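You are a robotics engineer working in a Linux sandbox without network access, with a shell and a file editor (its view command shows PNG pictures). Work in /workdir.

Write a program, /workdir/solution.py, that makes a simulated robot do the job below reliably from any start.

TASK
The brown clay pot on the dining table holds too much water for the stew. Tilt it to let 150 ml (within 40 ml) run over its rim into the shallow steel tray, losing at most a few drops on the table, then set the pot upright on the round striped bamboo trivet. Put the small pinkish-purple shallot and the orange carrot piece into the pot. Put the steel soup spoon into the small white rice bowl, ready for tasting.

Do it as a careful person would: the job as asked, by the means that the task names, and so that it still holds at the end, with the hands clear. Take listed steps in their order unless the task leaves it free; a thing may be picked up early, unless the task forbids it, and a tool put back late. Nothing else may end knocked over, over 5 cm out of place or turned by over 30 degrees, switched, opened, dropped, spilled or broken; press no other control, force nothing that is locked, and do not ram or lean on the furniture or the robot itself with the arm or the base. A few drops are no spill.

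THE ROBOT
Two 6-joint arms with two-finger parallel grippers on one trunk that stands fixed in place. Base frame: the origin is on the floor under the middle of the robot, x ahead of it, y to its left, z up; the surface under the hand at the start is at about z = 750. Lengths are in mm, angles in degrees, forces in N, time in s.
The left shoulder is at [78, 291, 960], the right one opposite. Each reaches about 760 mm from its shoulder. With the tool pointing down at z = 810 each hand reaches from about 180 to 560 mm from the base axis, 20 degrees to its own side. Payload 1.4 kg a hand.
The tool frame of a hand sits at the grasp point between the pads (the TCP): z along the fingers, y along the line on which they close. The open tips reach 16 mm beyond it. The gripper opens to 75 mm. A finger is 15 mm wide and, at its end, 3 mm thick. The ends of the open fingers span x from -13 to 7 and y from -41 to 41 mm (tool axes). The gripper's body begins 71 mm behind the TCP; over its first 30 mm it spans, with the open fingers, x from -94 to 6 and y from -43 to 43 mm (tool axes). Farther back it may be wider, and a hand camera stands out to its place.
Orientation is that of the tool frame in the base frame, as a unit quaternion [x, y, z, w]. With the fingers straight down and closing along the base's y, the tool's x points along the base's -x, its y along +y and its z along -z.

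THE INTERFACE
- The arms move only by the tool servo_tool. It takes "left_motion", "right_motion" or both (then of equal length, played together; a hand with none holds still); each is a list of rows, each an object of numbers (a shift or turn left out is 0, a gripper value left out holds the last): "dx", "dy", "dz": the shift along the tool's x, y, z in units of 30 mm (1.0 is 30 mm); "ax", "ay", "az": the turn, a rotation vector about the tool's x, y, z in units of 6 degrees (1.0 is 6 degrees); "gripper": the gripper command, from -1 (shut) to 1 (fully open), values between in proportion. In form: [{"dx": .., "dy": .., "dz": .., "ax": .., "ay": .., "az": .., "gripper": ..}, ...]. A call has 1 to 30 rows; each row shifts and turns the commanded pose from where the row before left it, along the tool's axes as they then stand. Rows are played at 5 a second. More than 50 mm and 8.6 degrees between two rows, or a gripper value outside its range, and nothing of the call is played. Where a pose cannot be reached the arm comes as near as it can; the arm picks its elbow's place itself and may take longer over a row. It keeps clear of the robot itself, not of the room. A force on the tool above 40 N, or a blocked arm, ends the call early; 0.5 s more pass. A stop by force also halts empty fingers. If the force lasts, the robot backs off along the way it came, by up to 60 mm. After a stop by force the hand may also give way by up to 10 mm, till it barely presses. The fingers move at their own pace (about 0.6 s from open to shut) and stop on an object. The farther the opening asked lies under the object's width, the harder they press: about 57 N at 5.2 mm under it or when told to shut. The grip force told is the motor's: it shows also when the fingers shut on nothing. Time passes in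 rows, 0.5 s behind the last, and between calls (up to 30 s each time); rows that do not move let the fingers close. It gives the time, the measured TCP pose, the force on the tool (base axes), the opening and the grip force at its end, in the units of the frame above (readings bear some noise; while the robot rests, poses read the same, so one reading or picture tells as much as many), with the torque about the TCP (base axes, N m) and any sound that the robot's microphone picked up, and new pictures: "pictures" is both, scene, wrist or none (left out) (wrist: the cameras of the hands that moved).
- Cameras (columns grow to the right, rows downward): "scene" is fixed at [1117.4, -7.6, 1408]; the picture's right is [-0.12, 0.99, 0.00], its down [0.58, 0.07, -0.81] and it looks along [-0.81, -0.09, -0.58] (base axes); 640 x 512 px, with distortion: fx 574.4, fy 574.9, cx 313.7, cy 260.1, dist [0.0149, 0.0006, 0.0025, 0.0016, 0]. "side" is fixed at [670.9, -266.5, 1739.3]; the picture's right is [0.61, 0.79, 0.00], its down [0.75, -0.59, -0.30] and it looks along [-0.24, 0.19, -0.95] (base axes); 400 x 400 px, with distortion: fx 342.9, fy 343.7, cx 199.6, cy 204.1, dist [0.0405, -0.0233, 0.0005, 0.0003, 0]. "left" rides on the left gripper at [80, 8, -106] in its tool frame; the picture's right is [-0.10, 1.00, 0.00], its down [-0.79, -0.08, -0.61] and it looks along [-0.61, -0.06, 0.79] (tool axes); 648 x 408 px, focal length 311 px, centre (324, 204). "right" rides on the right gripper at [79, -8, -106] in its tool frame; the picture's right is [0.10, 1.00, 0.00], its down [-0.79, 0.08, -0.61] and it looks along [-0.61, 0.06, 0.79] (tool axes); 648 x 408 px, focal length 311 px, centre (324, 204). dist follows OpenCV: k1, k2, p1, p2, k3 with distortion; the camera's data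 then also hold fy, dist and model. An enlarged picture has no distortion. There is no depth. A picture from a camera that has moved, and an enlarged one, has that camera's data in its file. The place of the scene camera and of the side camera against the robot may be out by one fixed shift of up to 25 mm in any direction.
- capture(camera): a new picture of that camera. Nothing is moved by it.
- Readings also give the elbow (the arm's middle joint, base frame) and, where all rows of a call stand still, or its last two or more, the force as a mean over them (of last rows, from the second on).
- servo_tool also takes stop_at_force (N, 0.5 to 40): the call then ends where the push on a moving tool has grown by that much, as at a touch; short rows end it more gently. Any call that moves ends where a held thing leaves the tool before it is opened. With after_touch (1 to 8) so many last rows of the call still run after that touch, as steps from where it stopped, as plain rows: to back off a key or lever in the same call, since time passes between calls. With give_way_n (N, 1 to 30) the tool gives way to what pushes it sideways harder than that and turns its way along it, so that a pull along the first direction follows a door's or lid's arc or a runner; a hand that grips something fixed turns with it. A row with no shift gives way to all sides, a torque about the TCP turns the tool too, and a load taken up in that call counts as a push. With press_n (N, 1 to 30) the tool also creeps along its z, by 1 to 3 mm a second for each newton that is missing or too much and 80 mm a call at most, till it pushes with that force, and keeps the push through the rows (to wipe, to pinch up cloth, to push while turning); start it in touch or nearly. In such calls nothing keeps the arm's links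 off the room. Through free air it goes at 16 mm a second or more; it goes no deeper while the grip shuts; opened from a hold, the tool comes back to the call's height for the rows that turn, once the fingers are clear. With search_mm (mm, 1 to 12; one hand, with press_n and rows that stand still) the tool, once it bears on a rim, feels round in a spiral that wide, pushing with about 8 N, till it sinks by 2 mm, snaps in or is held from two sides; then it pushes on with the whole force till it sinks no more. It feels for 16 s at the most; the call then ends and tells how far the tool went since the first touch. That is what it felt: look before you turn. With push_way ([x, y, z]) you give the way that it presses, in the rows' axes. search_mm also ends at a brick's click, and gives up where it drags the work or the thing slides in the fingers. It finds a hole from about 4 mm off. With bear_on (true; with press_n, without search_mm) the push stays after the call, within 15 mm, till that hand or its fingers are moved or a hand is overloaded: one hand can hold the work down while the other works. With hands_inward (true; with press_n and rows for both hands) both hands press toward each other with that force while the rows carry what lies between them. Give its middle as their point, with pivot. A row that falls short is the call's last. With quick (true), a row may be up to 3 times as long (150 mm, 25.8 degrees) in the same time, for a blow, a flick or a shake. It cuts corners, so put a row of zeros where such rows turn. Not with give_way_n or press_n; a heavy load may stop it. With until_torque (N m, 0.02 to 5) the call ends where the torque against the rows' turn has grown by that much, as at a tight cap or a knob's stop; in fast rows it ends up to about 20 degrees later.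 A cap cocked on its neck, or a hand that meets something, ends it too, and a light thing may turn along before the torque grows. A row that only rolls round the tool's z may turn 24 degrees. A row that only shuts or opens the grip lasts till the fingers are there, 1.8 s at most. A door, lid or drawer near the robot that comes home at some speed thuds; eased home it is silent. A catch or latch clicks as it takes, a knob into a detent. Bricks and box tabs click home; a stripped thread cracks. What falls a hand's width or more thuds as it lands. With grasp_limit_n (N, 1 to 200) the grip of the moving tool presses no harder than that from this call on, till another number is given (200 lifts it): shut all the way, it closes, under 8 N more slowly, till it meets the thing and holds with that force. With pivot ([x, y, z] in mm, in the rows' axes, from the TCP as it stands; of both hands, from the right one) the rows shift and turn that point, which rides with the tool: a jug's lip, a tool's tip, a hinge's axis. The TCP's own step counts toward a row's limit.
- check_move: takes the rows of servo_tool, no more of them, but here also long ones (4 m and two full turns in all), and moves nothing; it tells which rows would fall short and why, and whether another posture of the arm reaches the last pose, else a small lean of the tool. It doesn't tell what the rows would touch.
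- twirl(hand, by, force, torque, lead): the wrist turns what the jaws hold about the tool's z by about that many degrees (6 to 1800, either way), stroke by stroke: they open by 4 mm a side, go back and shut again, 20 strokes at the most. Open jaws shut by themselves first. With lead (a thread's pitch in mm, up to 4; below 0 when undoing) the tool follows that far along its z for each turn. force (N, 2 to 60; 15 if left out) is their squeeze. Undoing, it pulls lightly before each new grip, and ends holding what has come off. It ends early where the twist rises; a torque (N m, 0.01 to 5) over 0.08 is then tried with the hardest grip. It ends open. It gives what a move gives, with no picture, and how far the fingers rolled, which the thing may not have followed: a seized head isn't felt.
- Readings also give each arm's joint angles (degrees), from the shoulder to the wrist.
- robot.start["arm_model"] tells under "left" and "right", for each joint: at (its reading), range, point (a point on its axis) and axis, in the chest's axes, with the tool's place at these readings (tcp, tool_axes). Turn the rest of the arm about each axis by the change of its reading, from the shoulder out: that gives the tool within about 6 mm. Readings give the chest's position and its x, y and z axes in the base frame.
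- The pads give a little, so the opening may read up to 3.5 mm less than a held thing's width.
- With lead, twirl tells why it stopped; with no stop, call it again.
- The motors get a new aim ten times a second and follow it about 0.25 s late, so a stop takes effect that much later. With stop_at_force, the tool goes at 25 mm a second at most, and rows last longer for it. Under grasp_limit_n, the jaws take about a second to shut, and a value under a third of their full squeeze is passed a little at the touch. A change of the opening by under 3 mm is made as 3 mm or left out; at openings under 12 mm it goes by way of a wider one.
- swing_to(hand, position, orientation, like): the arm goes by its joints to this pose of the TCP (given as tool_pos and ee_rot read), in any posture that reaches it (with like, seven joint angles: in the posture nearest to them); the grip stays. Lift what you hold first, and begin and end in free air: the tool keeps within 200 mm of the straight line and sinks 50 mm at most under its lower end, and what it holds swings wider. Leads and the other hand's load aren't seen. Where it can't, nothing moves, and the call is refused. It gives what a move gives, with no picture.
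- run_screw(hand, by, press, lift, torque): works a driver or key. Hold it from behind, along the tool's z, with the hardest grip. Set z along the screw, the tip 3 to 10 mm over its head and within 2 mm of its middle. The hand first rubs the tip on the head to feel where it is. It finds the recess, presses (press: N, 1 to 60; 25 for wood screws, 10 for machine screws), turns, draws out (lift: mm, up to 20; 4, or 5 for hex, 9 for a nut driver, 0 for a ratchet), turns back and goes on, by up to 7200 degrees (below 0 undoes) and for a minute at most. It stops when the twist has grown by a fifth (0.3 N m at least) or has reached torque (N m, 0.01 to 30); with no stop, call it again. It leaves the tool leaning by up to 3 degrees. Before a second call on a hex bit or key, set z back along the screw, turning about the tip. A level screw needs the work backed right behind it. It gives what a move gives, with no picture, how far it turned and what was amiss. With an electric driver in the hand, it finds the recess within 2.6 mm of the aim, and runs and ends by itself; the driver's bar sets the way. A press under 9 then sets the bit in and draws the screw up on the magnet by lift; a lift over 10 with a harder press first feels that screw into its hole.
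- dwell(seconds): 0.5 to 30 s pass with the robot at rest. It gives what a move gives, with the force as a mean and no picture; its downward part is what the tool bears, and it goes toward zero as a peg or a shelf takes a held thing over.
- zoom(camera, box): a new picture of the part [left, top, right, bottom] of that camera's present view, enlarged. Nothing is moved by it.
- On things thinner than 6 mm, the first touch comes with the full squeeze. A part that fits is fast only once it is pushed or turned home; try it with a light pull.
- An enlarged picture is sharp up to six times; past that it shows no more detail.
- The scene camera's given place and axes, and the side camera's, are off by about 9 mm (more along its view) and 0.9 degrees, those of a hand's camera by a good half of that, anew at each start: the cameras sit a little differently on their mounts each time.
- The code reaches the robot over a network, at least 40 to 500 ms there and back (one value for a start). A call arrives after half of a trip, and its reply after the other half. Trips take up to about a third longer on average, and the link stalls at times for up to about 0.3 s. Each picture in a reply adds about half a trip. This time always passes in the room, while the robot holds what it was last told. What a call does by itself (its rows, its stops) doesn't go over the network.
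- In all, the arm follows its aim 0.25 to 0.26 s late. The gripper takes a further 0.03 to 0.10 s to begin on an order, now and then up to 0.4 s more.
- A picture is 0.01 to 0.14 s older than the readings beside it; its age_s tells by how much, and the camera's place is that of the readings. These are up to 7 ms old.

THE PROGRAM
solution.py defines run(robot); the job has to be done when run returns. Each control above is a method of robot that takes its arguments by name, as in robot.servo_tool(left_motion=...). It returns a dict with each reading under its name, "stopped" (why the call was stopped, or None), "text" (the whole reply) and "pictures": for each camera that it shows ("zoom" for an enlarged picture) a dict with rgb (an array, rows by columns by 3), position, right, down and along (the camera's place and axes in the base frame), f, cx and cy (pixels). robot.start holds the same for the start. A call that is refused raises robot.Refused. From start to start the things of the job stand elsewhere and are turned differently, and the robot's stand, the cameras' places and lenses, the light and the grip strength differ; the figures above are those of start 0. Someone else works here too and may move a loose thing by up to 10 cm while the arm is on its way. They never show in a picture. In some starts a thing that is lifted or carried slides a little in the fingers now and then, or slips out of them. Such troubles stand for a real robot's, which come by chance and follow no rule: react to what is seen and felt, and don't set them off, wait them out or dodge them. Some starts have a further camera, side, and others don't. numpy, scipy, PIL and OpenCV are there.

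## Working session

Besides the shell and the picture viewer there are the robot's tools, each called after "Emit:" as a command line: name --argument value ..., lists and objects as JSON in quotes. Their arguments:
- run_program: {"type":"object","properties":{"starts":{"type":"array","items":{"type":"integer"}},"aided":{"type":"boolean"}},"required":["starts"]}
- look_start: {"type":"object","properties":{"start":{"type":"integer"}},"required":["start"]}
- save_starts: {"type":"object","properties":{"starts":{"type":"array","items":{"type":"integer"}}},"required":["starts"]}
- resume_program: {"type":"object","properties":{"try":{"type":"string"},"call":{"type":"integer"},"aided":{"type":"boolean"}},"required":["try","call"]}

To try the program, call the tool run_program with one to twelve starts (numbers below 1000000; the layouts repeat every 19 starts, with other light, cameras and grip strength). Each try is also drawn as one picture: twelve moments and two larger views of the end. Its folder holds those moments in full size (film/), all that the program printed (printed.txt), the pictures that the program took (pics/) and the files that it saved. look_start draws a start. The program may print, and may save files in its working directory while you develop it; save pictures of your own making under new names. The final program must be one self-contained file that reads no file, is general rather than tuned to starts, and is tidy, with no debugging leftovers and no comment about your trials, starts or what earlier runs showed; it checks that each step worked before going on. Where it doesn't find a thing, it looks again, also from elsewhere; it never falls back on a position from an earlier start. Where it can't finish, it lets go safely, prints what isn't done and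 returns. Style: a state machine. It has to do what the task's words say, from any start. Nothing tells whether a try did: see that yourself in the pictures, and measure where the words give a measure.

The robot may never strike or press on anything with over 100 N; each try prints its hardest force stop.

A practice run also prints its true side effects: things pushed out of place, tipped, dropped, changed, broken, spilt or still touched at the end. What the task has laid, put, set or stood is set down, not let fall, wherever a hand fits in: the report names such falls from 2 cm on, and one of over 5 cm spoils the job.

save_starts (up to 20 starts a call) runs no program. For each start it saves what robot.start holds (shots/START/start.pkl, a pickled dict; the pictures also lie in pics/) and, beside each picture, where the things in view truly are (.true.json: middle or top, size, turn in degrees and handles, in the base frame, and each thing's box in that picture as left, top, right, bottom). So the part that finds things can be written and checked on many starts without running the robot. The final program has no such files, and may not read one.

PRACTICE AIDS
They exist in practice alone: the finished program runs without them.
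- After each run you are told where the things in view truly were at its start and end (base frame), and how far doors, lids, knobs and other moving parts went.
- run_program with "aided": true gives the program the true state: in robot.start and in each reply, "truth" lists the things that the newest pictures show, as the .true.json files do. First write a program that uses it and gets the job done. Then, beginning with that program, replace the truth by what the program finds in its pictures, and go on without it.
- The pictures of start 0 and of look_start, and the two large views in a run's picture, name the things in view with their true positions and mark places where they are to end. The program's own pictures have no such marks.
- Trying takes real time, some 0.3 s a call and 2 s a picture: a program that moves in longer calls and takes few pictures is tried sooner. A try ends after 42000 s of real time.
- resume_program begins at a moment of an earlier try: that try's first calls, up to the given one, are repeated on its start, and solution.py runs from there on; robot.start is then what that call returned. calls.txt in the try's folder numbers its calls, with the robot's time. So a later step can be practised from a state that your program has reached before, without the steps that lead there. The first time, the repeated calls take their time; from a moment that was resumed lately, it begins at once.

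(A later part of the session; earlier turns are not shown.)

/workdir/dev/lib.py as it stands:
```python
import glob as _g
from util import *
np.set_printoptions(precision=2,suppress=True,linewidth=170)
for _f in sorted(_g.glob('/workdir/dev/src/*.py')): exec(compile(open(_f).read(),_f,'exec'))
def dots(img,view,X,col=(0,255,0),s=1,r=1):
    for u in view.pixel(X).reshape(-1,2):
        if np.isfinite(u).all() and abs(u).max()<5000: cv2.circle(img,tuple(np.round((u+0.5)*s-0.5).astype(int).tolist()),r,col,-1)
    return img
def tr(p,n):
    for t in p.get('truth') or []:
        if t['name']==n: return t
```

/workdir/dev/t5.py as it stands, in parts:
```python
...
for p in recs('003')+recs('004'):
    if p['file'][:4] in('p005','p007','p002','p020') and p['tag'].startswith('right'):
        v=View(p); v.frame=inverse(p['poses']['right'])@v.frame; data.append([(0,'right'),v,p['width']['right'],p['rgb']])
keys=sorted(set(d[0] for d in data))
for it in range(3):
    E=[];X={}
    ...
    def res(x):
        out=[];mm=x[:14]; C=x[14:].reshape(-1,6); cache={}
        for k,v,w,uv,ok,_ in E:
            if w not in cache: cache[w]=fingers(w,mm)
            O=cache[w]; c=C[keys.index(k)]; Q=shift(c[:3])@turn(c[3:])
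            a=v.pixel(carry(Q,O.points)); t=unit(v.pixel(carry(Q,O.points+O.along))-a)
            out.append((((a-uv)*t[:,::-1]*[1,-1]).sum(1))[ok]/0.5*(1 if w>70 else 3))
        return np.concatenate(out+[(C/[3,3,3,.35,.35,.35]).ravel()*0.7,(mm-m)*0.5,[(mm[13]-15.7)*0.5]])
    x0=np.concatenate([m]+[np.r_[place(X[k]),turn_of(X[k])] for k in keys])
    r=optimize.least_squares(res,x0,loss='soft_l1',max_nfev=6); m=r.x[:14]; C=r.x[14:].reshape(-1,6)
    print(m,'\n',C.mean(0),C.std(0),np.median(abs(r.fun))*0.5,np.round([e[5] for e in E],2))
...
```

View /workdir/view/a.png

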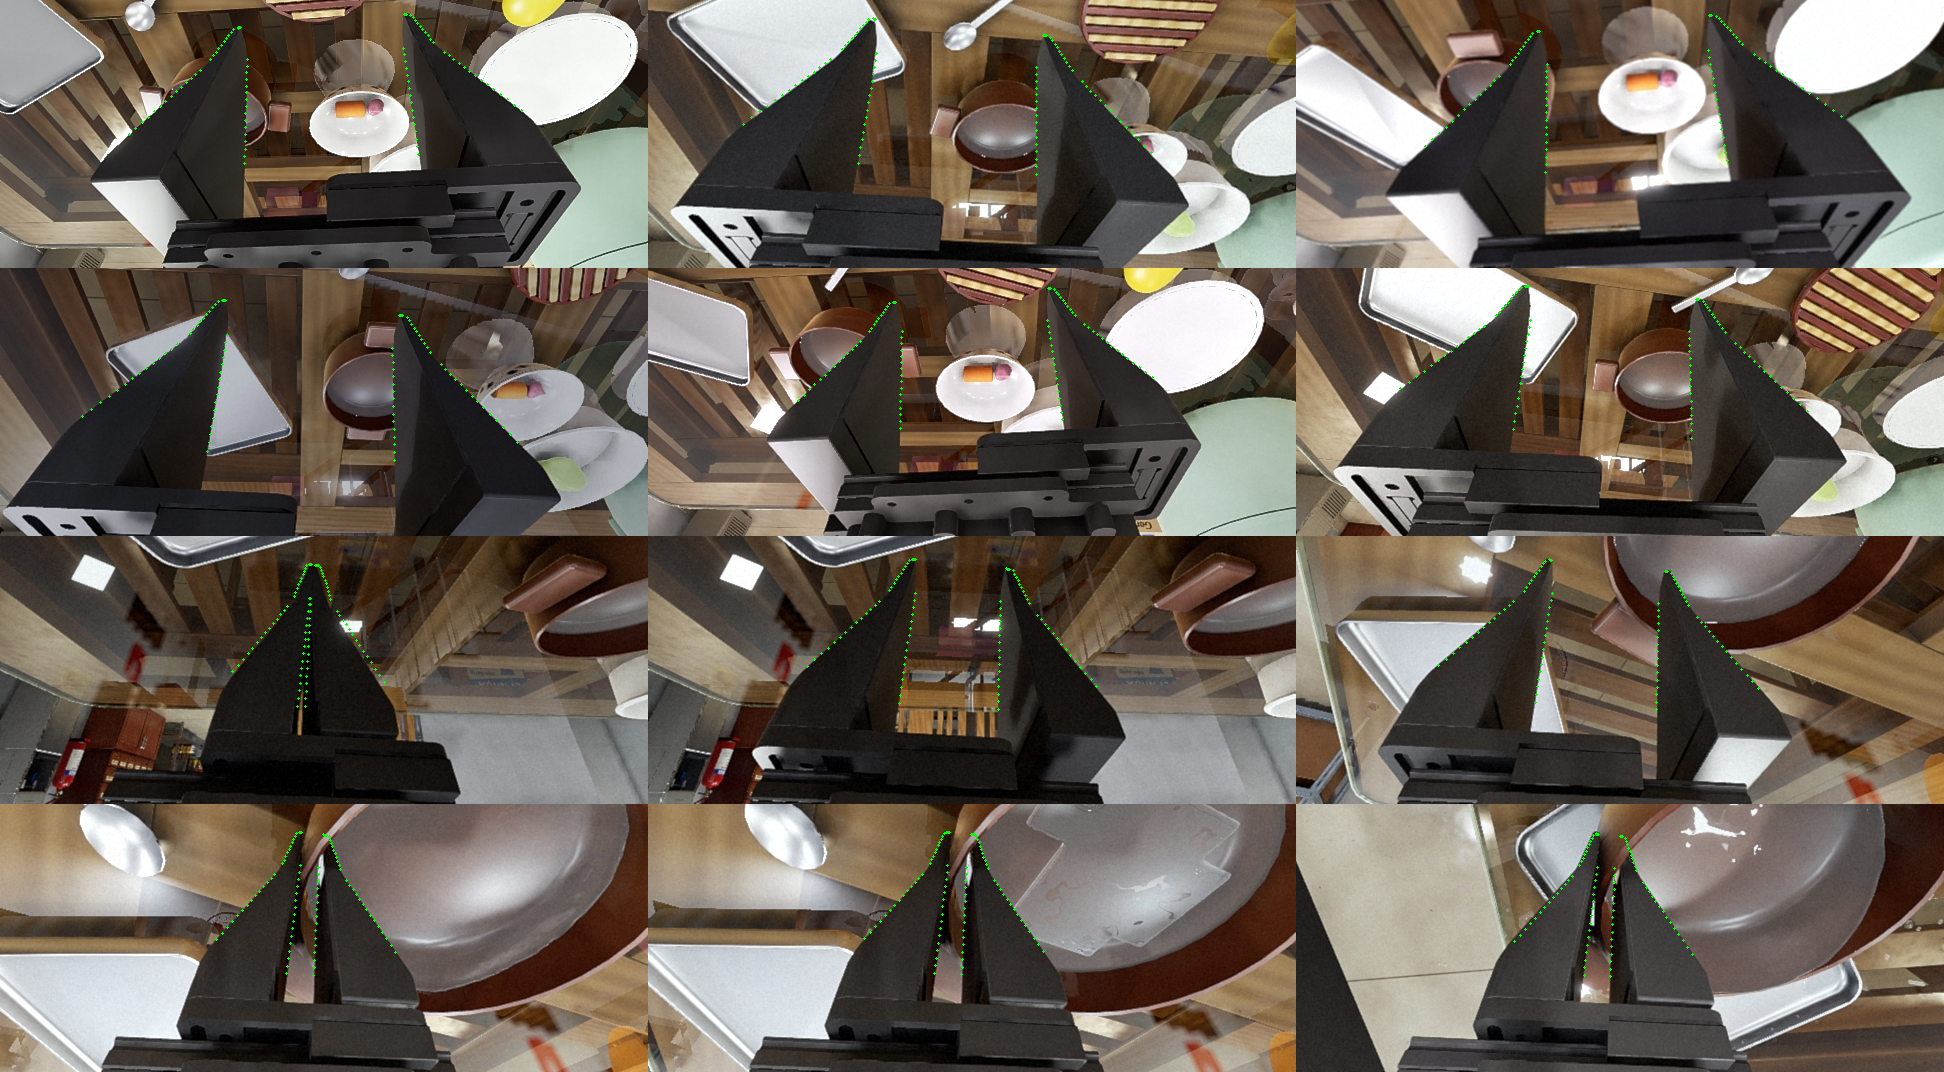

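```bash
cd /workdir/dev; sed -i "s/in('p005','p007','p002','p020') and p\['tag'\].startswith('right')/in('p007','p002','p020','p022','p016','p009') and p['tag'].startswith('right')/; s/max_nfev=6/max_nfev=15,x_scale='jac'/; s/for it in range(3)/for it in range(4)/" t5.py; time python3 t5.py | cut -c1-150
```

```text
[  5.41   3.07  15.01   8.06 -11.87  25.19 -51.42  -5.99  15.42 -46.14   2.11 -32.02   1.86  20.12] 
 [-0.88  0.98  1.81  0.04  0.59  0.01] [3.67 3.22 5.13 0.3  0.42 0.42] 0.204074868285895 [0.89 0.92 0.92 0.95 0.85 0.86 0.89 0.92 0.95 0.88 0.99 0.94 
 0.91 0.9  0.85 0.86 0.97 0.84 0.89 0.88 0.8  0.8  0.77 0.75 0.76]
[  5.38   3.19  15.04   8.05 -10.91  25.59 -51.25  -7.14  14.75 -46.5    2.13 -31.71  -7.28  35.05] 
 [-0.83  0.98  0.89  0.04  0.7   0.01] [3.67 3.17 5.11 0.33 0.44 0.44] 0.19564046495844184 [0.86 0.83 0.86 0.9  0.83 0.8  0.85 0.82 0.9  0.83 0.92 0.8
 0.86 0.86 0.78 0.85 0.9  0.83 0.82 0.83 0.78 0.78 0.77 0.77 0.78]
[  5.16   3.37  15.12   8.14 -10.33  25.76 -51.05  -7.47  14.68 -46.71   2.15 -31.52  -6.26  35.1 ] 
 [-0.77  0.98  0.61  0.04  0.68  0.02] [3.67 3.18 5.08 0.37 0.43 0.52] 0.19533890149792885 [0.86 0.84 0.89 0.88 0.81 0.76 0.82 0.81 0.88 0.82 0.89 0.8
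 0.86 0.86 0.78 0.82 0.88 0.83 0.81 0.76 0.8  0.8  0.77 0.77 0.78]
[  4.77   3.44  15.14   8.12 -10.01  25.82 -51.03  -7.96  14.92 -47.11   2.16 -31.19  -6.06  34.69] 
 [-0.38  0.98  0.31  0.03  0.63  0.01] [3.67 3.19 5.09 0.37 0.42 0.53] 0.1915014335723254 [0.89 0.85 0.88 0.88 0.81 0.77 0.84 0.82 0.88 0.82 0.89 0.85
 0.85 0.86 0.77 0.82 0.89 0.82 0.86 0.77 0.81 0.8  0.8  0.81 0.8 ]
[[ 2.41 -2.12  3.62 -0.64  0.82 -0.34]
 [ 0.32 -4.69 -1.42  0.33  1.52  0.95]
 [ 5.06  2.31 -1.88  0.09  0.28 -0.58]
 [ 0.32 -5.4  -9.31  0.36  0.05  0.74]
 [-5.87 -1.55 10.53 -0.47  0.32 -0.16]
 [ 2.26 -2.69 -0.05  0.51  0.93 -0.18]]
real	1m17.622s
user	1m30.169s
sys	0m0.264s
```

```bash
cd /workdir/dev; sed -i "s/in('p007','p002','p020','p022','p016','p009') and p\['tag'\].startswith('right')/in('p007','p002','p009') and p['tag'].startswith('right') and p['width']['right']>30/; s/\[(mm\[13\]-15.7)\*0.5\]/[(mm[13]-15.7)*50,(mm[12]-4.5)*50,(mm[0]-5.5)*50],C[:,3:].mean(0)*100/; s/for it in range(4)/for it in range(3)/" t5.py; time python3 t5.py | cut -c1-150
```

```text
[  5.5    2.89  15.     7.82 -12.62  24.22 -51.62  -2.96  20.18 -47.61   2.49 -30.26   4.5   15.7 ] 
 [-0.65  0.98  1.85  0.01  0.   -0.  ] [3.67 3.21 5.16 0.27 0.41 0.33] 0.16162547919998868 [0.89 0.92 0.92 0.95 0.85 0.86 0.89 0.92 0.95 0.88 0.99 0.9
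 0.91 0.9  0.85 0.86 0.97 0.84 0.89 0.88]
[  5.5    2.9   14.91   7.83 -12.59  24.23 -51.67  -0.34  22.97 -47.61   2.41 -30.26   4.5   15.7 ] 
 [-0.65  0.98  1.85  0.01  0.   -0.01] [3.68 3.21 5.17 0.28 0.4  0.31] 0.17319378401453012 [0.9  0.91 0.93 0.97 0.86 0.86 0.89 0.89 0.98 0.89 0.99 0.9
 0.93 0.9  0.89 0.92 0.95 0.83 0.88 0.82]
[  5.49   2.76  15.12   7.7  -12.49  24.38 -52.21   1.86  26.06 -47.57   2.26 -30.25   4.5   15.7 ] 
 [-0.45  0.98  1.53  0.01  0.   -0.  ] [3.66 3.21 5.16 0.28 0.41 0.31] 0.1806438124984012 [0.89 0.9  0.92 0.95 0.85 0.85 0.9  0.86 0.95 0.85 0.97 0.92
 0.92 0.88 0.86 0.93 0.95 0.84 0.85 0.83]
[[ 2.26 -1.72  4.77 -0.22  0.16  0.32]
 [ 0.42 -5.01 -0.35  0.06  1.01  0.34]
 [ 4.89  2.51 -0.33  0.37 -0.27 -0.17]
 [ 0.31 -5.61 -8.12  0.14 -0.55  0.36]
 [-5.93 -1.43 11.8  -0.23 -0.26  0.06]
 [ 2.22 -2.67  0.93  0.44  0.19 -0.15]]
real	0m54.544s
user	1m4.685s
sys	0m0.264s
```

```bash
cd /workdir; ls; ls dev dev/src runs; cat dev/src/10_geometry.py dev/src/30_views.py
```

```text
dev
pics
runs
shots
solution.py
start0
view
dev:
core0.py
exp1.py
exp2.py
geo.py
kin0.py
lib.py
src
t1.py
t2.py
t3.py
t4.py
t5.py
util.py

dev/src:
10_geometry.py
30_views.py

runs:
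002_start0
003_start0
004_start0
import cv2
import numpy as np
from scipy import ndimage, optimize
from scipy.spatial.transform import Rotation

# ----------------------------------------------------------------------------
# Geometry. Poses are 4 x 4 matrices; lengths are in mm and angles in degrees.
# ----------------------------------------------------------------------------

UP = np.array([0.0, 0.0, 1.0])


def unit(v):
    v = np.asarray(v, float)
    return v / np.maximum(np.linalg.norm(v, axis=-1, keepdims=True), 1e-9)


def wrap(angle, period=360):
    return (angle + period / 2) % period - period / 2


def heading(v):
    return np.degrees(np.arctan2(v[..., 1], v[..., 0]))


def ring(angle, radius=1.0, z=0.0):
    a = np.radians(angle)
    return np.stack(np.broadcast_arrays(radius * np.cos(a), radius * np.sin(a), z), -1)


def turn(vector):
    """The pose that turns by a rotation vector (or by each of several)."""
    vector = np.asarray(vector, float)
    out = np.zeros(vector.shape[:-1] + (4, 4))
    matrices = Rotation.from_rotvec(vector.reshape(-1, 3), degrees=True).as_matrix()
    out[..., :3, :3] = matrices.reshape(vector.shape[:-1] + (3, 3))
    out[..., 3, 3] = 1
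    return out


def spin(axis, angle):
    return turn(np.multiply.outer(angle, np.eye(3)["xyz".index(axis)]))


def shift(vector):
    vector = np.asarray(vector, float)
    out = np.tile(np.eye(4), vector.shape[:-1] + (1, 1))
    out[..., :3, 3] = vector
    return out


def place(pose):
    return pose[..., :3, 3]


def attitude(pose):
    return shift(-place(pose)) @ pose


def turn_of(pose):
    return Rotation.from_matrix(pose[:3, :3]).as_rotvec(degrees=True)


def inverse(pose):
    return np.linalg.inv(pose)


def carry(pose, points):
    return np.asarray(points, float) @ pose[:3, :3].T + pose[:3, 3]


def swing(a, b):
    """The shortest turn that takes direction a to direction b."""
    a, b = unit(a), unit(b)
    axis = np.cross(a, b)
    return turn(unit(axis) * np.degrees(np.arctan2(np.linalg.norm(axis), a @ b)))


def tilt_of(pose):
    return np.degrees(np.arccos(np.clip(pose[..., 2, 2], -1, 1)))


def yaw_of(pose):
    return heading(upright(pose)[:3, 0])


def upright(pose):
    return shift(place(pose)) @ swing(pose[:3, 2], UP) @ attitude(pose)


def raised(pose, height):
    return shift([0, 0, height]) @ pose


def blend(a, b, share):
    """Poses on the straight way from a to b."""
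    share = np.asarray(share, float)[..., None]
    rotation = turn(share * turn_of(inverse(a) @ b))
    return shift(place(a) + share * (place(b) - place(a))) @ attitude(a) @ rotation


def apart(a, b):
    return np.linalg.norm(place(a) - place(b)), np.linalg.norm(turn_of(inverse(a) @ b))


def eased(count):
    u = np.arange(1, count + 1) / count
    return u * u * (3 - 2 * u)


# ----------------------------------------------------------------------------
# Pictures, and fitting known outlines to them.
# ----------------------------------------------------------------------------


class View:
    """A picture in Lab colours with its camera. Hidden pixels hold NaN."""

    def __init__(self, picture):
        axes = np.column_stack([picture[k] for k in ("right", "down", "along")])
        self.frame = shift(picture["position"])
        self.frame[:3, :3] = Rotation.from_matrix(axes).as_matrix()
        self.focal = np.array([picture["f"], picture.get("fy", picture["f"])])
        self.centre = np.array([picture["cx"], picture["cy"]]) - 0.5
        self.distortion = picture.get("dist", np.zeros(5))
        rgb = cv2.GaussianBlur(picture["rgb"].astype(np.float32) / 255, (0, 0), 0.6)
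        self.lab = cv2.cvtColor(rgb, cv2.COLOR_RGB2LAB)

    def pixel(self, points):
        local = carry(inverse(self.frame), points)
        depth = np.where(local[..., 2] > 10, local[..., 2], np.nan)
        x, y = local[..., 0] / depth, local[..., 1] / depth
        k1, k2, p1, p2, _ = self.distortion
        r2 = x * x + y * y
        gain = np.where(r2 < 2, 1 + k1 * r2 + k2 * r2 * r2, np.nan)
        bent = np.stack([x * gain + 2 * p1 * x * y + p2 * (r2 + 2 * x * x),
                         y * gain + 2 * p2 * x * y + p1 * (r2 + 2 * y * y)], -1)
        return bent * self.focal + self.centre

    def ray(self, pixel):
        flat = (np.asarray(pixel, float) - self.centre) / self.focal
        return unit(np.insert(flat, 2, 1.0, axis=-1)) @ self.frame[:3, :3].T

    def on_level(self, pixel, z):
        ray, eye = self.ray(pixel), place(self.frame)
        return eye + ray * (z - eye[2]) / ray[..., 2:]

    def colours(self, points):
        """The colours at a grid (rows by columns) of points in the room."""
        grid = np.nan_to_num(self.pixel(points), nan=-9).clip(-9, 9999).astype(np.float32)
        return cv2.remap(self.lab, grid, None, cv2.INTER_LINEAR, borderValue=(np.nan,) * 3)


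def ramp(value, low, high):
    """0 up to low, 1 from high on (or the reverse), and 0 for NaN."""
    return np.nan_to_num(np.clip((value - low) / (high - low), 0, 1))


def hue_of(lab):
    return np.degrees(np.arctan2(lab[..., 2], lab[..., 1]))


def chroma_of(lab):
    return np.hypot(lab[..., 1], lab[..., 2])


def slid(profiles, steps):
    """Each profile's value that many samples farther along."""
    index = np.clip(np.arange(profiles.shape[1]) + int(round(steps)), 0, profiles.shape[1] - 1)
    return profiles[:, index]


def contrast(a, b, half=8.0):
    size = np.nan_to_num(np.linalg.norm(a - b, axis=-1))
    return size / (size + half)


def consensus(evidence, offsets, slopes, spread, slack, draws=1500):
    """The x for which the offsets slopes @ x collect the most evidence.

    Each row of evidence is a search line across an outline. x has a normal
    prior with the given spread. Returns x and the evidence met on each line.
    """
    lines, step = np.arange(len(evidence)), offsets[1] - offsets[0]
    width = 2 * int(slack / step) + 1
    crest = ndimage.maximum_filter1d(evidence, max(width, 3), axis=1)
    tolerant = ndimage.uniform_filter1d(crest, width, axis=1)
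    line, column = np.nonzero((evidence == crest) & (evidence > 0.05))
    if len(line) < 8:
        return np.zeros(len(spread)), np.zeros(len(lines))
    prior = np.diag((slack / np.asarray(spread, float)) ** 2)

    def met(x):
        index = np.rint((x @ slopes.T - offsets[0]) / step).astype(int)
        inside = (index >= 0) & (index < len(offsets))
        return tolerant[lines, index.clip(0, len(offsets) - 1)] * inside

    def worth(x):
        return met(x).mean(-1) * np.exp(-0.01 * ((x / spread) ** 2).sum(-1))

    strength = evidence[line, column]
    odds = strength.astype(float) ** 3
    drawn = np.random.default_rng(0).choice(len(line), (draws, len(spread)), p=odds / odds.sum())
    a, b = slopes[line[drawn]], offsets[column[drawn]]
    across = a.transpose(0, 2, 1)
    x = np.linalg.solve(across @ a + prior, across @ b[..., None])[..., 0]
    x = np.vstack([x[np.argsort(-worth(x))[:12]], np.zeros(len(spread))])

    padded = np.pad(evidence, ((0, 0), (1, 1)), mode="edge")
    before, after = padded[line, column], padded[line, column + 2]
    finer = 0.5 * (after - before) / np.maximum(2 * strength - before - after, 1e-6)
    a, b = slopes[line], offsets[column] + step * finer
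    for softness in (2.0, 1.5, 1.0, 1.0, 1.0):
        weight = strength * np.exp(-0.5 * ((x @ a.T - b) / (softness * slack)) ** 2)
        across = a.T * weight[:, None, :]
        x = np.linalg.solve(across @ a + prior / 4, across @ b[:, None])[..., 0]
    best = x[np.argmax(worth(x))]
    return best, met(best)


class Outline:
    """Points with outward normals in a thing's frame, and how its edge looks."""

    def __init__(self, points, normals, evidence, along=None):
        self.points, self.normals, self.evidence = points, normals, evidence
        self.along = np.cross(UP, normals) if along is None else along

    def search(self, view, pose, offsets):
        """The evidence across each point, and how a small motion moves it."""
        points, normals = carry(pose, self.points), carry(attitude(pose), self.normals)
        along = carry(attitude(pose), self.along)
        lines = points[:, None] + offsets[:, None] * normals[:, None]
        profiles = np.mean([view.colours(lines + d * along[:, None]) for d in (-0.8, 0, 0.8)], 0)
        sight = unit(np.cross(points - place(view.frame), along))
        gain = (sight * normals).sum(-1, keepdims=True)
        sight = sight / np.where(np.abs(gain) > 0.1, gain, np.inf)
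        slopes = np.hstack([sight, np.radians(np.cross(points - place(pose), sight))])
        return self.evidence(profiles, offsets[1] - offsets[0]), slopes

    def fit(self, views, pose, spread, reach):
        """Refines a pose; spread is its doubt (x, y, z, then turns about them).

        Returns the pose and the share of the outline that the views confirm.
        """
        spread = np.maximum(np.asarray(spread, float), 1e-3)
        for span, slack in ((reach, 0.5 + reach / 12), (5.0, 0.7), (2.0, 0.4)):
            offsets = np.arange(-span - 4, span + 4, min(slack / 2, 0.5))
            evidence, slopes = zip(*(self.search(view, pose, offsets) for view in views))
            x, met = consensus(np.vstack(evidence), offsets, np.vstack(slopes), spread, slack)
            pose = shift(place(pose) + x[:3]) @ turn(x[3:]) @ attitude(pose)
        return pose, (met.reshape(len(views), -1).max(0) > 0.3).mean()


def circle(radius, evidence):
    angles = np.arange(0, 360, 3.0)
    return Outline(ring(angles, radius), ring(angles), evidence)


def band_edges(profiles, step, width):
    """How clearly a band of this width is bounded on its two sides."""
    edge = contrast(slid(profiles, -0.55 / step), slid(profiles, 0.55 / step))
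    return slid(edge, -width / 2 / step), slid(edge, width / 2 / step), edge


def clay_rim(profiles, step):
    inner, outer, middle = band_edges(profiles, step, 2.7)
    clay = ramp(profiles[..., 1], 3, 8) * ramp(hue_of(profiles), 68, 55)
    return clay * (0.3 * (inner + outer) + 0.8 * np.sqrt(inner * outer) - 0.4 * middle).clip(0)
```

```bash
cd /workdir; cat dev/core0.py dev/exp2.py dev/util.py dev/lib.py dev/t5.py
```

```text
import numpy as np, cv2, time, pickle
from scipy.spatial.transform import Rotation as Rot
np.set_printoptions(precision=2,suppress=True,linewidth=170)
UP=np.array([0,0,1.0])
SIGN={'left':-1,'right':1}
def rv(v): return Rot.from_rotvec(np.radians(v)).as_matrix()
def logr(R): return np.degrees(Rot.from_matrix(R).as_rotvec())
def rx(a): return rv([a,0,0])
def ry(a): return rv([0,a,0])
def rz(a): return rv([0,0,a])
def T(R,p):
    M=np.eye(4); M[:3,:3]=R; M[:3,3]=p; return M
def inv(M): return T(M[:3,:3].T,-M[:3,:3].T@M[:3,3])
def down(yaw,lean=0,side=0): return rz(yaw)@ry(180-lean)@rx(side)
LO=np.array([-148,-88,2,-88,2,-118.]); HI=np.array([173,118,175,88,178,118.])
def ik(side,M):
    s=SIGN[side]; R=M[...,:3,:3]; W=M[...,:3,3]-R@np.array([44,0,166.3])-np.array([60,-300*s,960])
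    az=np.arctan2(W[...,1],W[...,0]); c,sn=np.cos(az),np.sin(az)
    r0=c[...,None]*R[...,0,:]+sn[...,None]*R[...,1,:]; r1=-sn[...,None]*R[...,0,:]+c[...,None]*R[...,1,:]
    b=-np.arcsin(np.clip(r1[...,2],-1,1)); t=np.arctan2(r0[...,2],R[...,2,2])%(2*np.pi); roll=np.arctan2(r1[...,0],r1[...,1])
    r=np.hypot(W[...,0],W[...,1])-20-74*np.sin(t); h=W[...,2]-74*np.cos(t); d=np.hypot(r,h)
    e=np.arccos(np.clip((d*d-264**2-252.25**2)/(2*264*252.25),-1,1))
    q2=np.arctan2(r,h)-np.arctan2(252.25*np.sin(e),264+252.25*np.cos(e)); q3=e+np.radians(13.76)
    return np.degrees(np.stack([s*az,q2,q3,t-q2-q3,np.pi/2+s*b,s*roll],-1)),516.25-d
def fk(side,q):
    s=SIGN[side]; t=q[1]+q[2]+q[3]; d=lambda a: np.array([np.sin(np.radians(a)),0,np.cos(np.radians(a))])
    W=rz(s*q[0])@(np.array([20,0,0])+264*d(q[1])+252.25*d(q[1]+q[2]-13.76)+74*d(t))+[60,-300*s,960]
    R=rz(s*q[0])@ry(t)@rx(s*(q[4]-90))@rz(s*q[5])
    return T(R,W+R@[44,0,166.3])
def proj(p,X):
    d=np.asarray(X,float)-p['position']; z=d@p['along']
    x,y=(d@p['right'])/z,(d@p['down'])/z
    if 'dist' in p:
        k1,k2,p1,p2,k3=p['dist']; r2=x*x+y*y; g=1+k1*r2+k2*r2*r2
        x,y=x*g+2*p1*x*y+p2*(r2+2*x*x),y*g+p1*(r2+2*y*y)+2*p2*x*y
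    return np.stack([p['cx']+p['f']*x,p['cy']+p.get('fy',p['f'])*y],-1),z
class Rig:
    def __init__(s,robot): s.r=robot; s.o=dict(robot.start); s.n=0; s.log=[]; s.cmd={a:s.pose(a) for a in SIGN}
    def take(s,o):
        s.o.update({k:v for k,v in o.items() if k!='pictures'}); return o
    def pose(s,a): return T(Rot.from_quat(s.o[a+'_ee_rot']).as_matrix(),s.o[a+'_tool_pos'])
    def q(s,a): return np.delete(s.o[a+'_joint angles'],2)
    def rows(s,A,poses):
        out=[]
        for B in poses:
            D=inv(A)@B; d=D[:3,3]/30; w=logr(D[:3,:3])/6; A=B
            out.append(dict(dx=d[0],dy=d[1],dz=d[2],ax=w[0],ay=w[1],az=w[2]))
        return [{k:float(v) for k,v in r.items()} for r in out]
    def line(s,A,B,mm=25,deg=5,ease=True):
        w=logr(A[:3,:3].T@B[:3,:3]); d=B[:3,3]-A[:3,3]
        n=int(np.ceil(max(np.linalg.norm(d)/mm,np.linalg.norm(w)/deg,0.01)*(1.5 if ease else 1)))
        u=np.arange(1,n+1)/n
        if ease: u=u*u*(3-2*u)
        return [T(A[:3,:3]@rv(w*k),A[:3,3]+d*k) for k in u]
    def go(s,a,B,mm=25,deg=5,hold=1,ease=True,grip=None,**kw):
        A=s.pose(a); rows=s.rows(A,s.line(A,B,mm,deg,ease))+[{'dx':0.0}]*hold
        if grip is not None: rows[0]=dict(rows[0],gripper=grip/37.5-1)
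        for i in range(0,len(rows),30):
            o=s.take(s.r.servo_tool(**{a+'_motion':rows[i:i+30]},**kw))
            if o['stopped']: print('STOPPED',o['stopped']); break
        s.rep(a,B); return o
    def grip(s,a,w,n=4,**kw):
        o=s.take(s.r.servo_tool(**{a+'_motion':[{'gripper':w/37.5-1}]*n},**kw)); s.rep(a); return o
    def rep(s,a,B=None):
        P=s.pose(a); e='' if B is None else f' err {P[:3,3]-B[:3,3]} {logr(P[:3,:3]@B[:3,:3].T)}'
        print(f"t{s.o['time_s']} {a} {P[:3,3]}{e} q {s.q(a)} F {s.o[a+'_wrist_force']} M {s.o[a+'_torque']} w {s.o[a+'_width']} g {s.o[a+'_grip_force']}")
    def keep(s,tag,p,o):
        s.n+=1
        rec=dict(p,tag=tag,truth=o.get('truth'),poses={a:s.pose(a) for a in SIGN},q={a:s.q(a) for a in SIGN},width={a:s.o[a+'_width'] for a in SIGN})
        pickle.dump(rec,open(f'p{s.n:03d}_{tag}.pkl','wb')); return p
    def cap(s,cam,tag=''):
        o=s.r.capture(camera=cam); return s.keep(cam+tag,o['pictures'][cam],o)
    def zoom(s,cam,X,h,tag=''):
        p=s.r.start['pictures'][cam] if cam in s.r.start.get('pictures',{}) else s.__dict__.setdefault('c'+cam,None) or s.cap(cam)
        s.__dict__['c'+cam]=p
        uv,z=proj(p,X); r=h*p['f']/z; H,W=p['rgb'].shape[:2]
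        o=s.r.zoom(camera=cam,box=[int(max(0,uv[0]-r)),int(max(0,uv[1]-r)),int(min(W,uv[0]+r)),int(min(H,uv[1]+r))])
        return s.keep('z'+cam+tag,o['pictures']['zoom'],o)
def tr(o,n):
    for t in o.get('truth',[]):
        if t['name']==n: return t
def run(robot):
    g=Rig(robot); a='right'
    pot=tr(robot.start,'clay pot'); tray=tr(robot.start,'steel tray')
    c=np.array(pot['centre'][:2]+[810.]); 
    g.zoom('scene',c-[0,0,20],85,'level')
    g.go('left',T(down(20),[280,400,1000]))
    phi=200; e=rz(phi)[:,0]
    G=T(down(phi+90),c+e*69.5-[0,0,12])
    up=lambda M,h: T(M[:3,:3],M[:3,3]+[0,0,h])
    print(ik(a,G),ik(a,up(G,60)))
    g.go(a,T(down(-40),[380,-100,900]),grip=50)
    g.go(a,up(G,50)); g.go(a,up(G,50)); g.cap(a,'pre')
    g.go(a,G,mm=10); g.go(a,G); g.cap(a,'at'); g.zoom('scene',c,130,'at')
    g.grip(a,0); g.cap(a,'shut'); g.zoom('scene',c,130,'shut'); print(tr(g.o,'clay pot'))
    for h in (15,30,55):
        o=g.go(a,up(G,h),mm=5,pictures='scene'); print(tr(o,'clay pot')); g.cap(a,'lift'); g.zoom('scene',c+[0,0,h],130,'lift')
    o=g.take(robot.dwell(seconds=5)); g.cap(a,'lift')
    # pot frame: origin rim centre, x toward grip
    P0=T(rz(phi),c); H=inv(P0)@G
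    lip=np.array(tray['centre'][:2]+[850.])
    def pose(t):
        R0=rz(170); l=R0@[0,1,0]
        R=rv(np.cross(UP,l)*t)@R0
        return T(R,lip-R@[0,71.5,0])@H
    print([ik(a,pose(t)) for t in (0,20,40)])
    o=g.go(a,pose(0),mm=12,deg=3,pictures='scene'); print(tr(o,'clay pot')); g.cap(a,'t0'); g.zoom('scene',lip,170,'t0')
    for t in (10,17,21,24,27,30,33,36,15,0):
        B=pose(t); o=g.go(a,B,mm=5,deg=1,hold=5,pictures='scene'); print(t,tr(o,'clay pot'), [l for l in o['text'].split('\n') if not l.startswith(('left','right','chest','time'))]); g.cap(a,f't{t}'); g.zoom('scene',lip,170,f't{t}')
import pickle, json, numpy as np, cv2, glob, os
def load(s): return pickle.load(open(f'/workdir/shots/{s}/start.pkl','rb'))
def truth(s):
    T={}
    for f in glob.glob(f'/workdir/shots/{s}/pics/*.true.json'):
        for t in json.load(open(f))['things']: T[t['name']]=t
    return T
def montage(ims, cols, path, scale=1.0, labels=None):
    ims=[np.ascontiguousarray(i) for i in ims]
    if scale!=1: ims=[cv2.resize(i,None,fx=scale,fy=scale,interpolation=cv2.INTER_AREA if scale<1 else cv2.INTER_CUBIC) for i in ims]
    h=max(i.shape[0] for i in ims); w=max(i.shape[1] for i in ims)
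    rows=(len(ims)+cols-1)//cols
    M=np.zeros((rows*h,cols*w,3),np.uint8)
    for k,i in enumerate(ims):
        if i.ndim==2: i=np.dstack([i]*3)
        r,c=divmod(k,cols); M[r*h:r*h+i.shape[0],c*w:c*w+i.shape[1]]=i
        if labels is not None:
            cv2.putText(M,str(labels[k]),(c*w+4,r*h+16),cv2.FONT_HERSHEY_SIMPLEX,0.55,(0,0,0),3)
            cv2.putText(M,str(labels[k]),(c*w+4,r*h+16),cv2.FONT_HERSHEY_SIMPLEX,0.55,(0,255,0),1)
    cv2.imwrite(path,M[:,:,::-1])
def recs(run,pat='*'):
    return [dict(pickle.load(open(f,'rb')),file=os.path.basename(f)) for f in sorted(glob.glob(f'/workdir/runs/{run}*/p[0-9]*{pat}*.pkl'))]
import glob as _g
from util import *
np.set_printoptions(precision=2,suppress=True,linewidth=170)
for _f in sorted(_g.glob('/workdir/dev/src/*.py')): exec(compile(open(_f).read(),_f,'exec'))
def dots(img,view,X,col=(0,255,0),s=1,r=1):
    for u in view.pixel(X).reshape(-1,2):
        if np.isfinite(u).all() and abs(u).max()<5000: cv2.circle(img,tuple(np.round((u+0.5)*s-0.5).astype(int).tolist()),r,col,-1)
    return img
def tr(p,n):
    for t in p.get('truth') or []:
        if t['name']==n: return t
from lib import *
def dark_edge(profiles, step):
    inside, outside = slid(profiles, -0.5 / step), slid(profiles, 0.5 / step)
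    body = slid(profiles, -1.2 / step)
    return contrast(inside, outside) * ramp(chroma_of(body), 12, 6) * ramp(body[..., 0], 50, 35) * ramp(outside[...,0]-inside[...,0],-8,0)
def segs(m):
    # m: outer (x0,t0,z0),(t1,z1),(t2,z2); inner
    o0=np.array([m[0],m[1],m[2]]); o1=np.array([m[0],m[3],m[4]]); o2=np.array([m[0],m[5],m[6]])
    i0=np.array([m[7],0,m[8]]); i1=np.array([m[9],m[10],m[11]])
    return [(o0,o1,1,10),(o1,o2,1,14),(i0,i1,-1,16),(np.array([m[12],0.8,m[13]]),np.array([m[12],2.2,m[13]]),0,4)]
def fingers(w,m):
    P=[];N=[];A=[]
    for s in (-1,1):
        for a,b,o,n in segs(m):
            u=np.linspace(0.1,0.9,n)[:,None]; p=a+(b-a)*u+[0,w/2,0]; al=unit(b-a); nn=np.array([0,o,0.]) if o else np.array([.6,0,.8]); nn=unit(nn-al*(nn@al))
            P.append(p*[1,s,1]); N.append(np.tile(nn*[1,s,1],(n,1))); A.append(np.tile(al*[1,s,1],(n,1)))
    return Outline(np.vstack(P),np.vstack(N),dark_edge,np.vstack(A))
m=np.array([5.5,3,15,6.7,-13.5,23.5,-52,-5,13,-45,1,-33,4.5,15.7])
data=[]
for s in range(19):
    S=load(s)
    for a in ('left','right'):
        H=shift(S[a+'_tool_pos']); H[:3,:3]=Rotation.from_quat(S[a+'_ee_rot']).as_matrix()
        v=View(S['pictures'][a]); v.frame=inverse(H)@v.frame; data.append([(s,a),v,S[a+'_width'],S['pictures'][a]['rgb']])
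for p in recs('003')+recs('004'):
    if p['file'][:4] in('p007','p002','p009') and p['tag'].startswith('right') and p['width']['right']>30:
        v=View(p); v.frame=inverse(p['poses']['right'])@v.frame; data.append([(0,'right'),v,p['width']['right'],p['rgb']])
keys=sorted(set(d[0] for d in data))
for it in range(3):
    E=[];X={}
    for k,v,w,_ in data:
        O=fingers(w,m); Q,sup=O.fit([v],X.get(k,np.eye(4)),[4,4,4,.4,.4,.4],10 if k not in X else 3); X.setdefault(k,Q)
        off=np.arange(-1.5,1.5,0.05); ev,_=O.search(v,Q,np.arange(-4,4,0.05)); ev=ev[:,50:110]
        wgt=np.clip(ev-0.8*ev.max(1,keepdims=True),0,None); d=(wgt*off).sum(1)/(wgt.sum(1)+1e-9)
        ok=ev.max(1)>0.45
        E.append((k,v,w,v.pixel(carry(Q,O.points+O.normals*d[:,None])),ok,sup))
    def res(x):
        out=[];mm=x[:14]; C=x[14:].reshape(-1,6); cache={}
        for k,v,w,uv,ok,_ in E:
            if w not in cache: cache[w]=fingers(w,mm)
            O=cache[w]; c=C[keys.index(k)]; Q=shift(c[:3])@turn(c[3:])
            a=v.pixel(carry(Q,O.points)); t=unit(v.pixel(carry(Q,O.points+O.along))-a)
            out.append((((a-uv)*t[:,::-1]*[1,-1]).sum(1))[ok]/0.5*(1 if w>70 else 3))
        return np.concatenate(out+[(C/[3,3,3,.35,.35,.35]).ravel()*0.7,(mm-m)*0.5,[(mm[13]-15.7)*50,(mm[12]-4.5)*50,(mm[0]-5.5)*50],C[:,3:].mean(0)*100])
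    x0=np.concatenate([m]+[np.r_[place(X[k]),turn_of(X[k])] for k in keys])
    r=optimize.least_squares(res,x0,loss='soft_l1',max_nfev=15,x_scale='jac'); m=r.x[:14]; C=r.x[14:].reshape(-1,6)
    print(m,'\n',C.mean(0),C.std(0),np.median(abs(r.fun))*0.5,np.round([e[5] for e in E],2))
print(C[:6])
ims=[]
for k,v,w,rgb in data[:6]+data[-6:]:
    c=C[keys.index(k)]; ims.append(dots(rgb.copy(),v,carry(shift(c[:3])@turn(c[3:]),fingers(w,m).points))[140:])
montage(ims,3,'../view/a.png')
```

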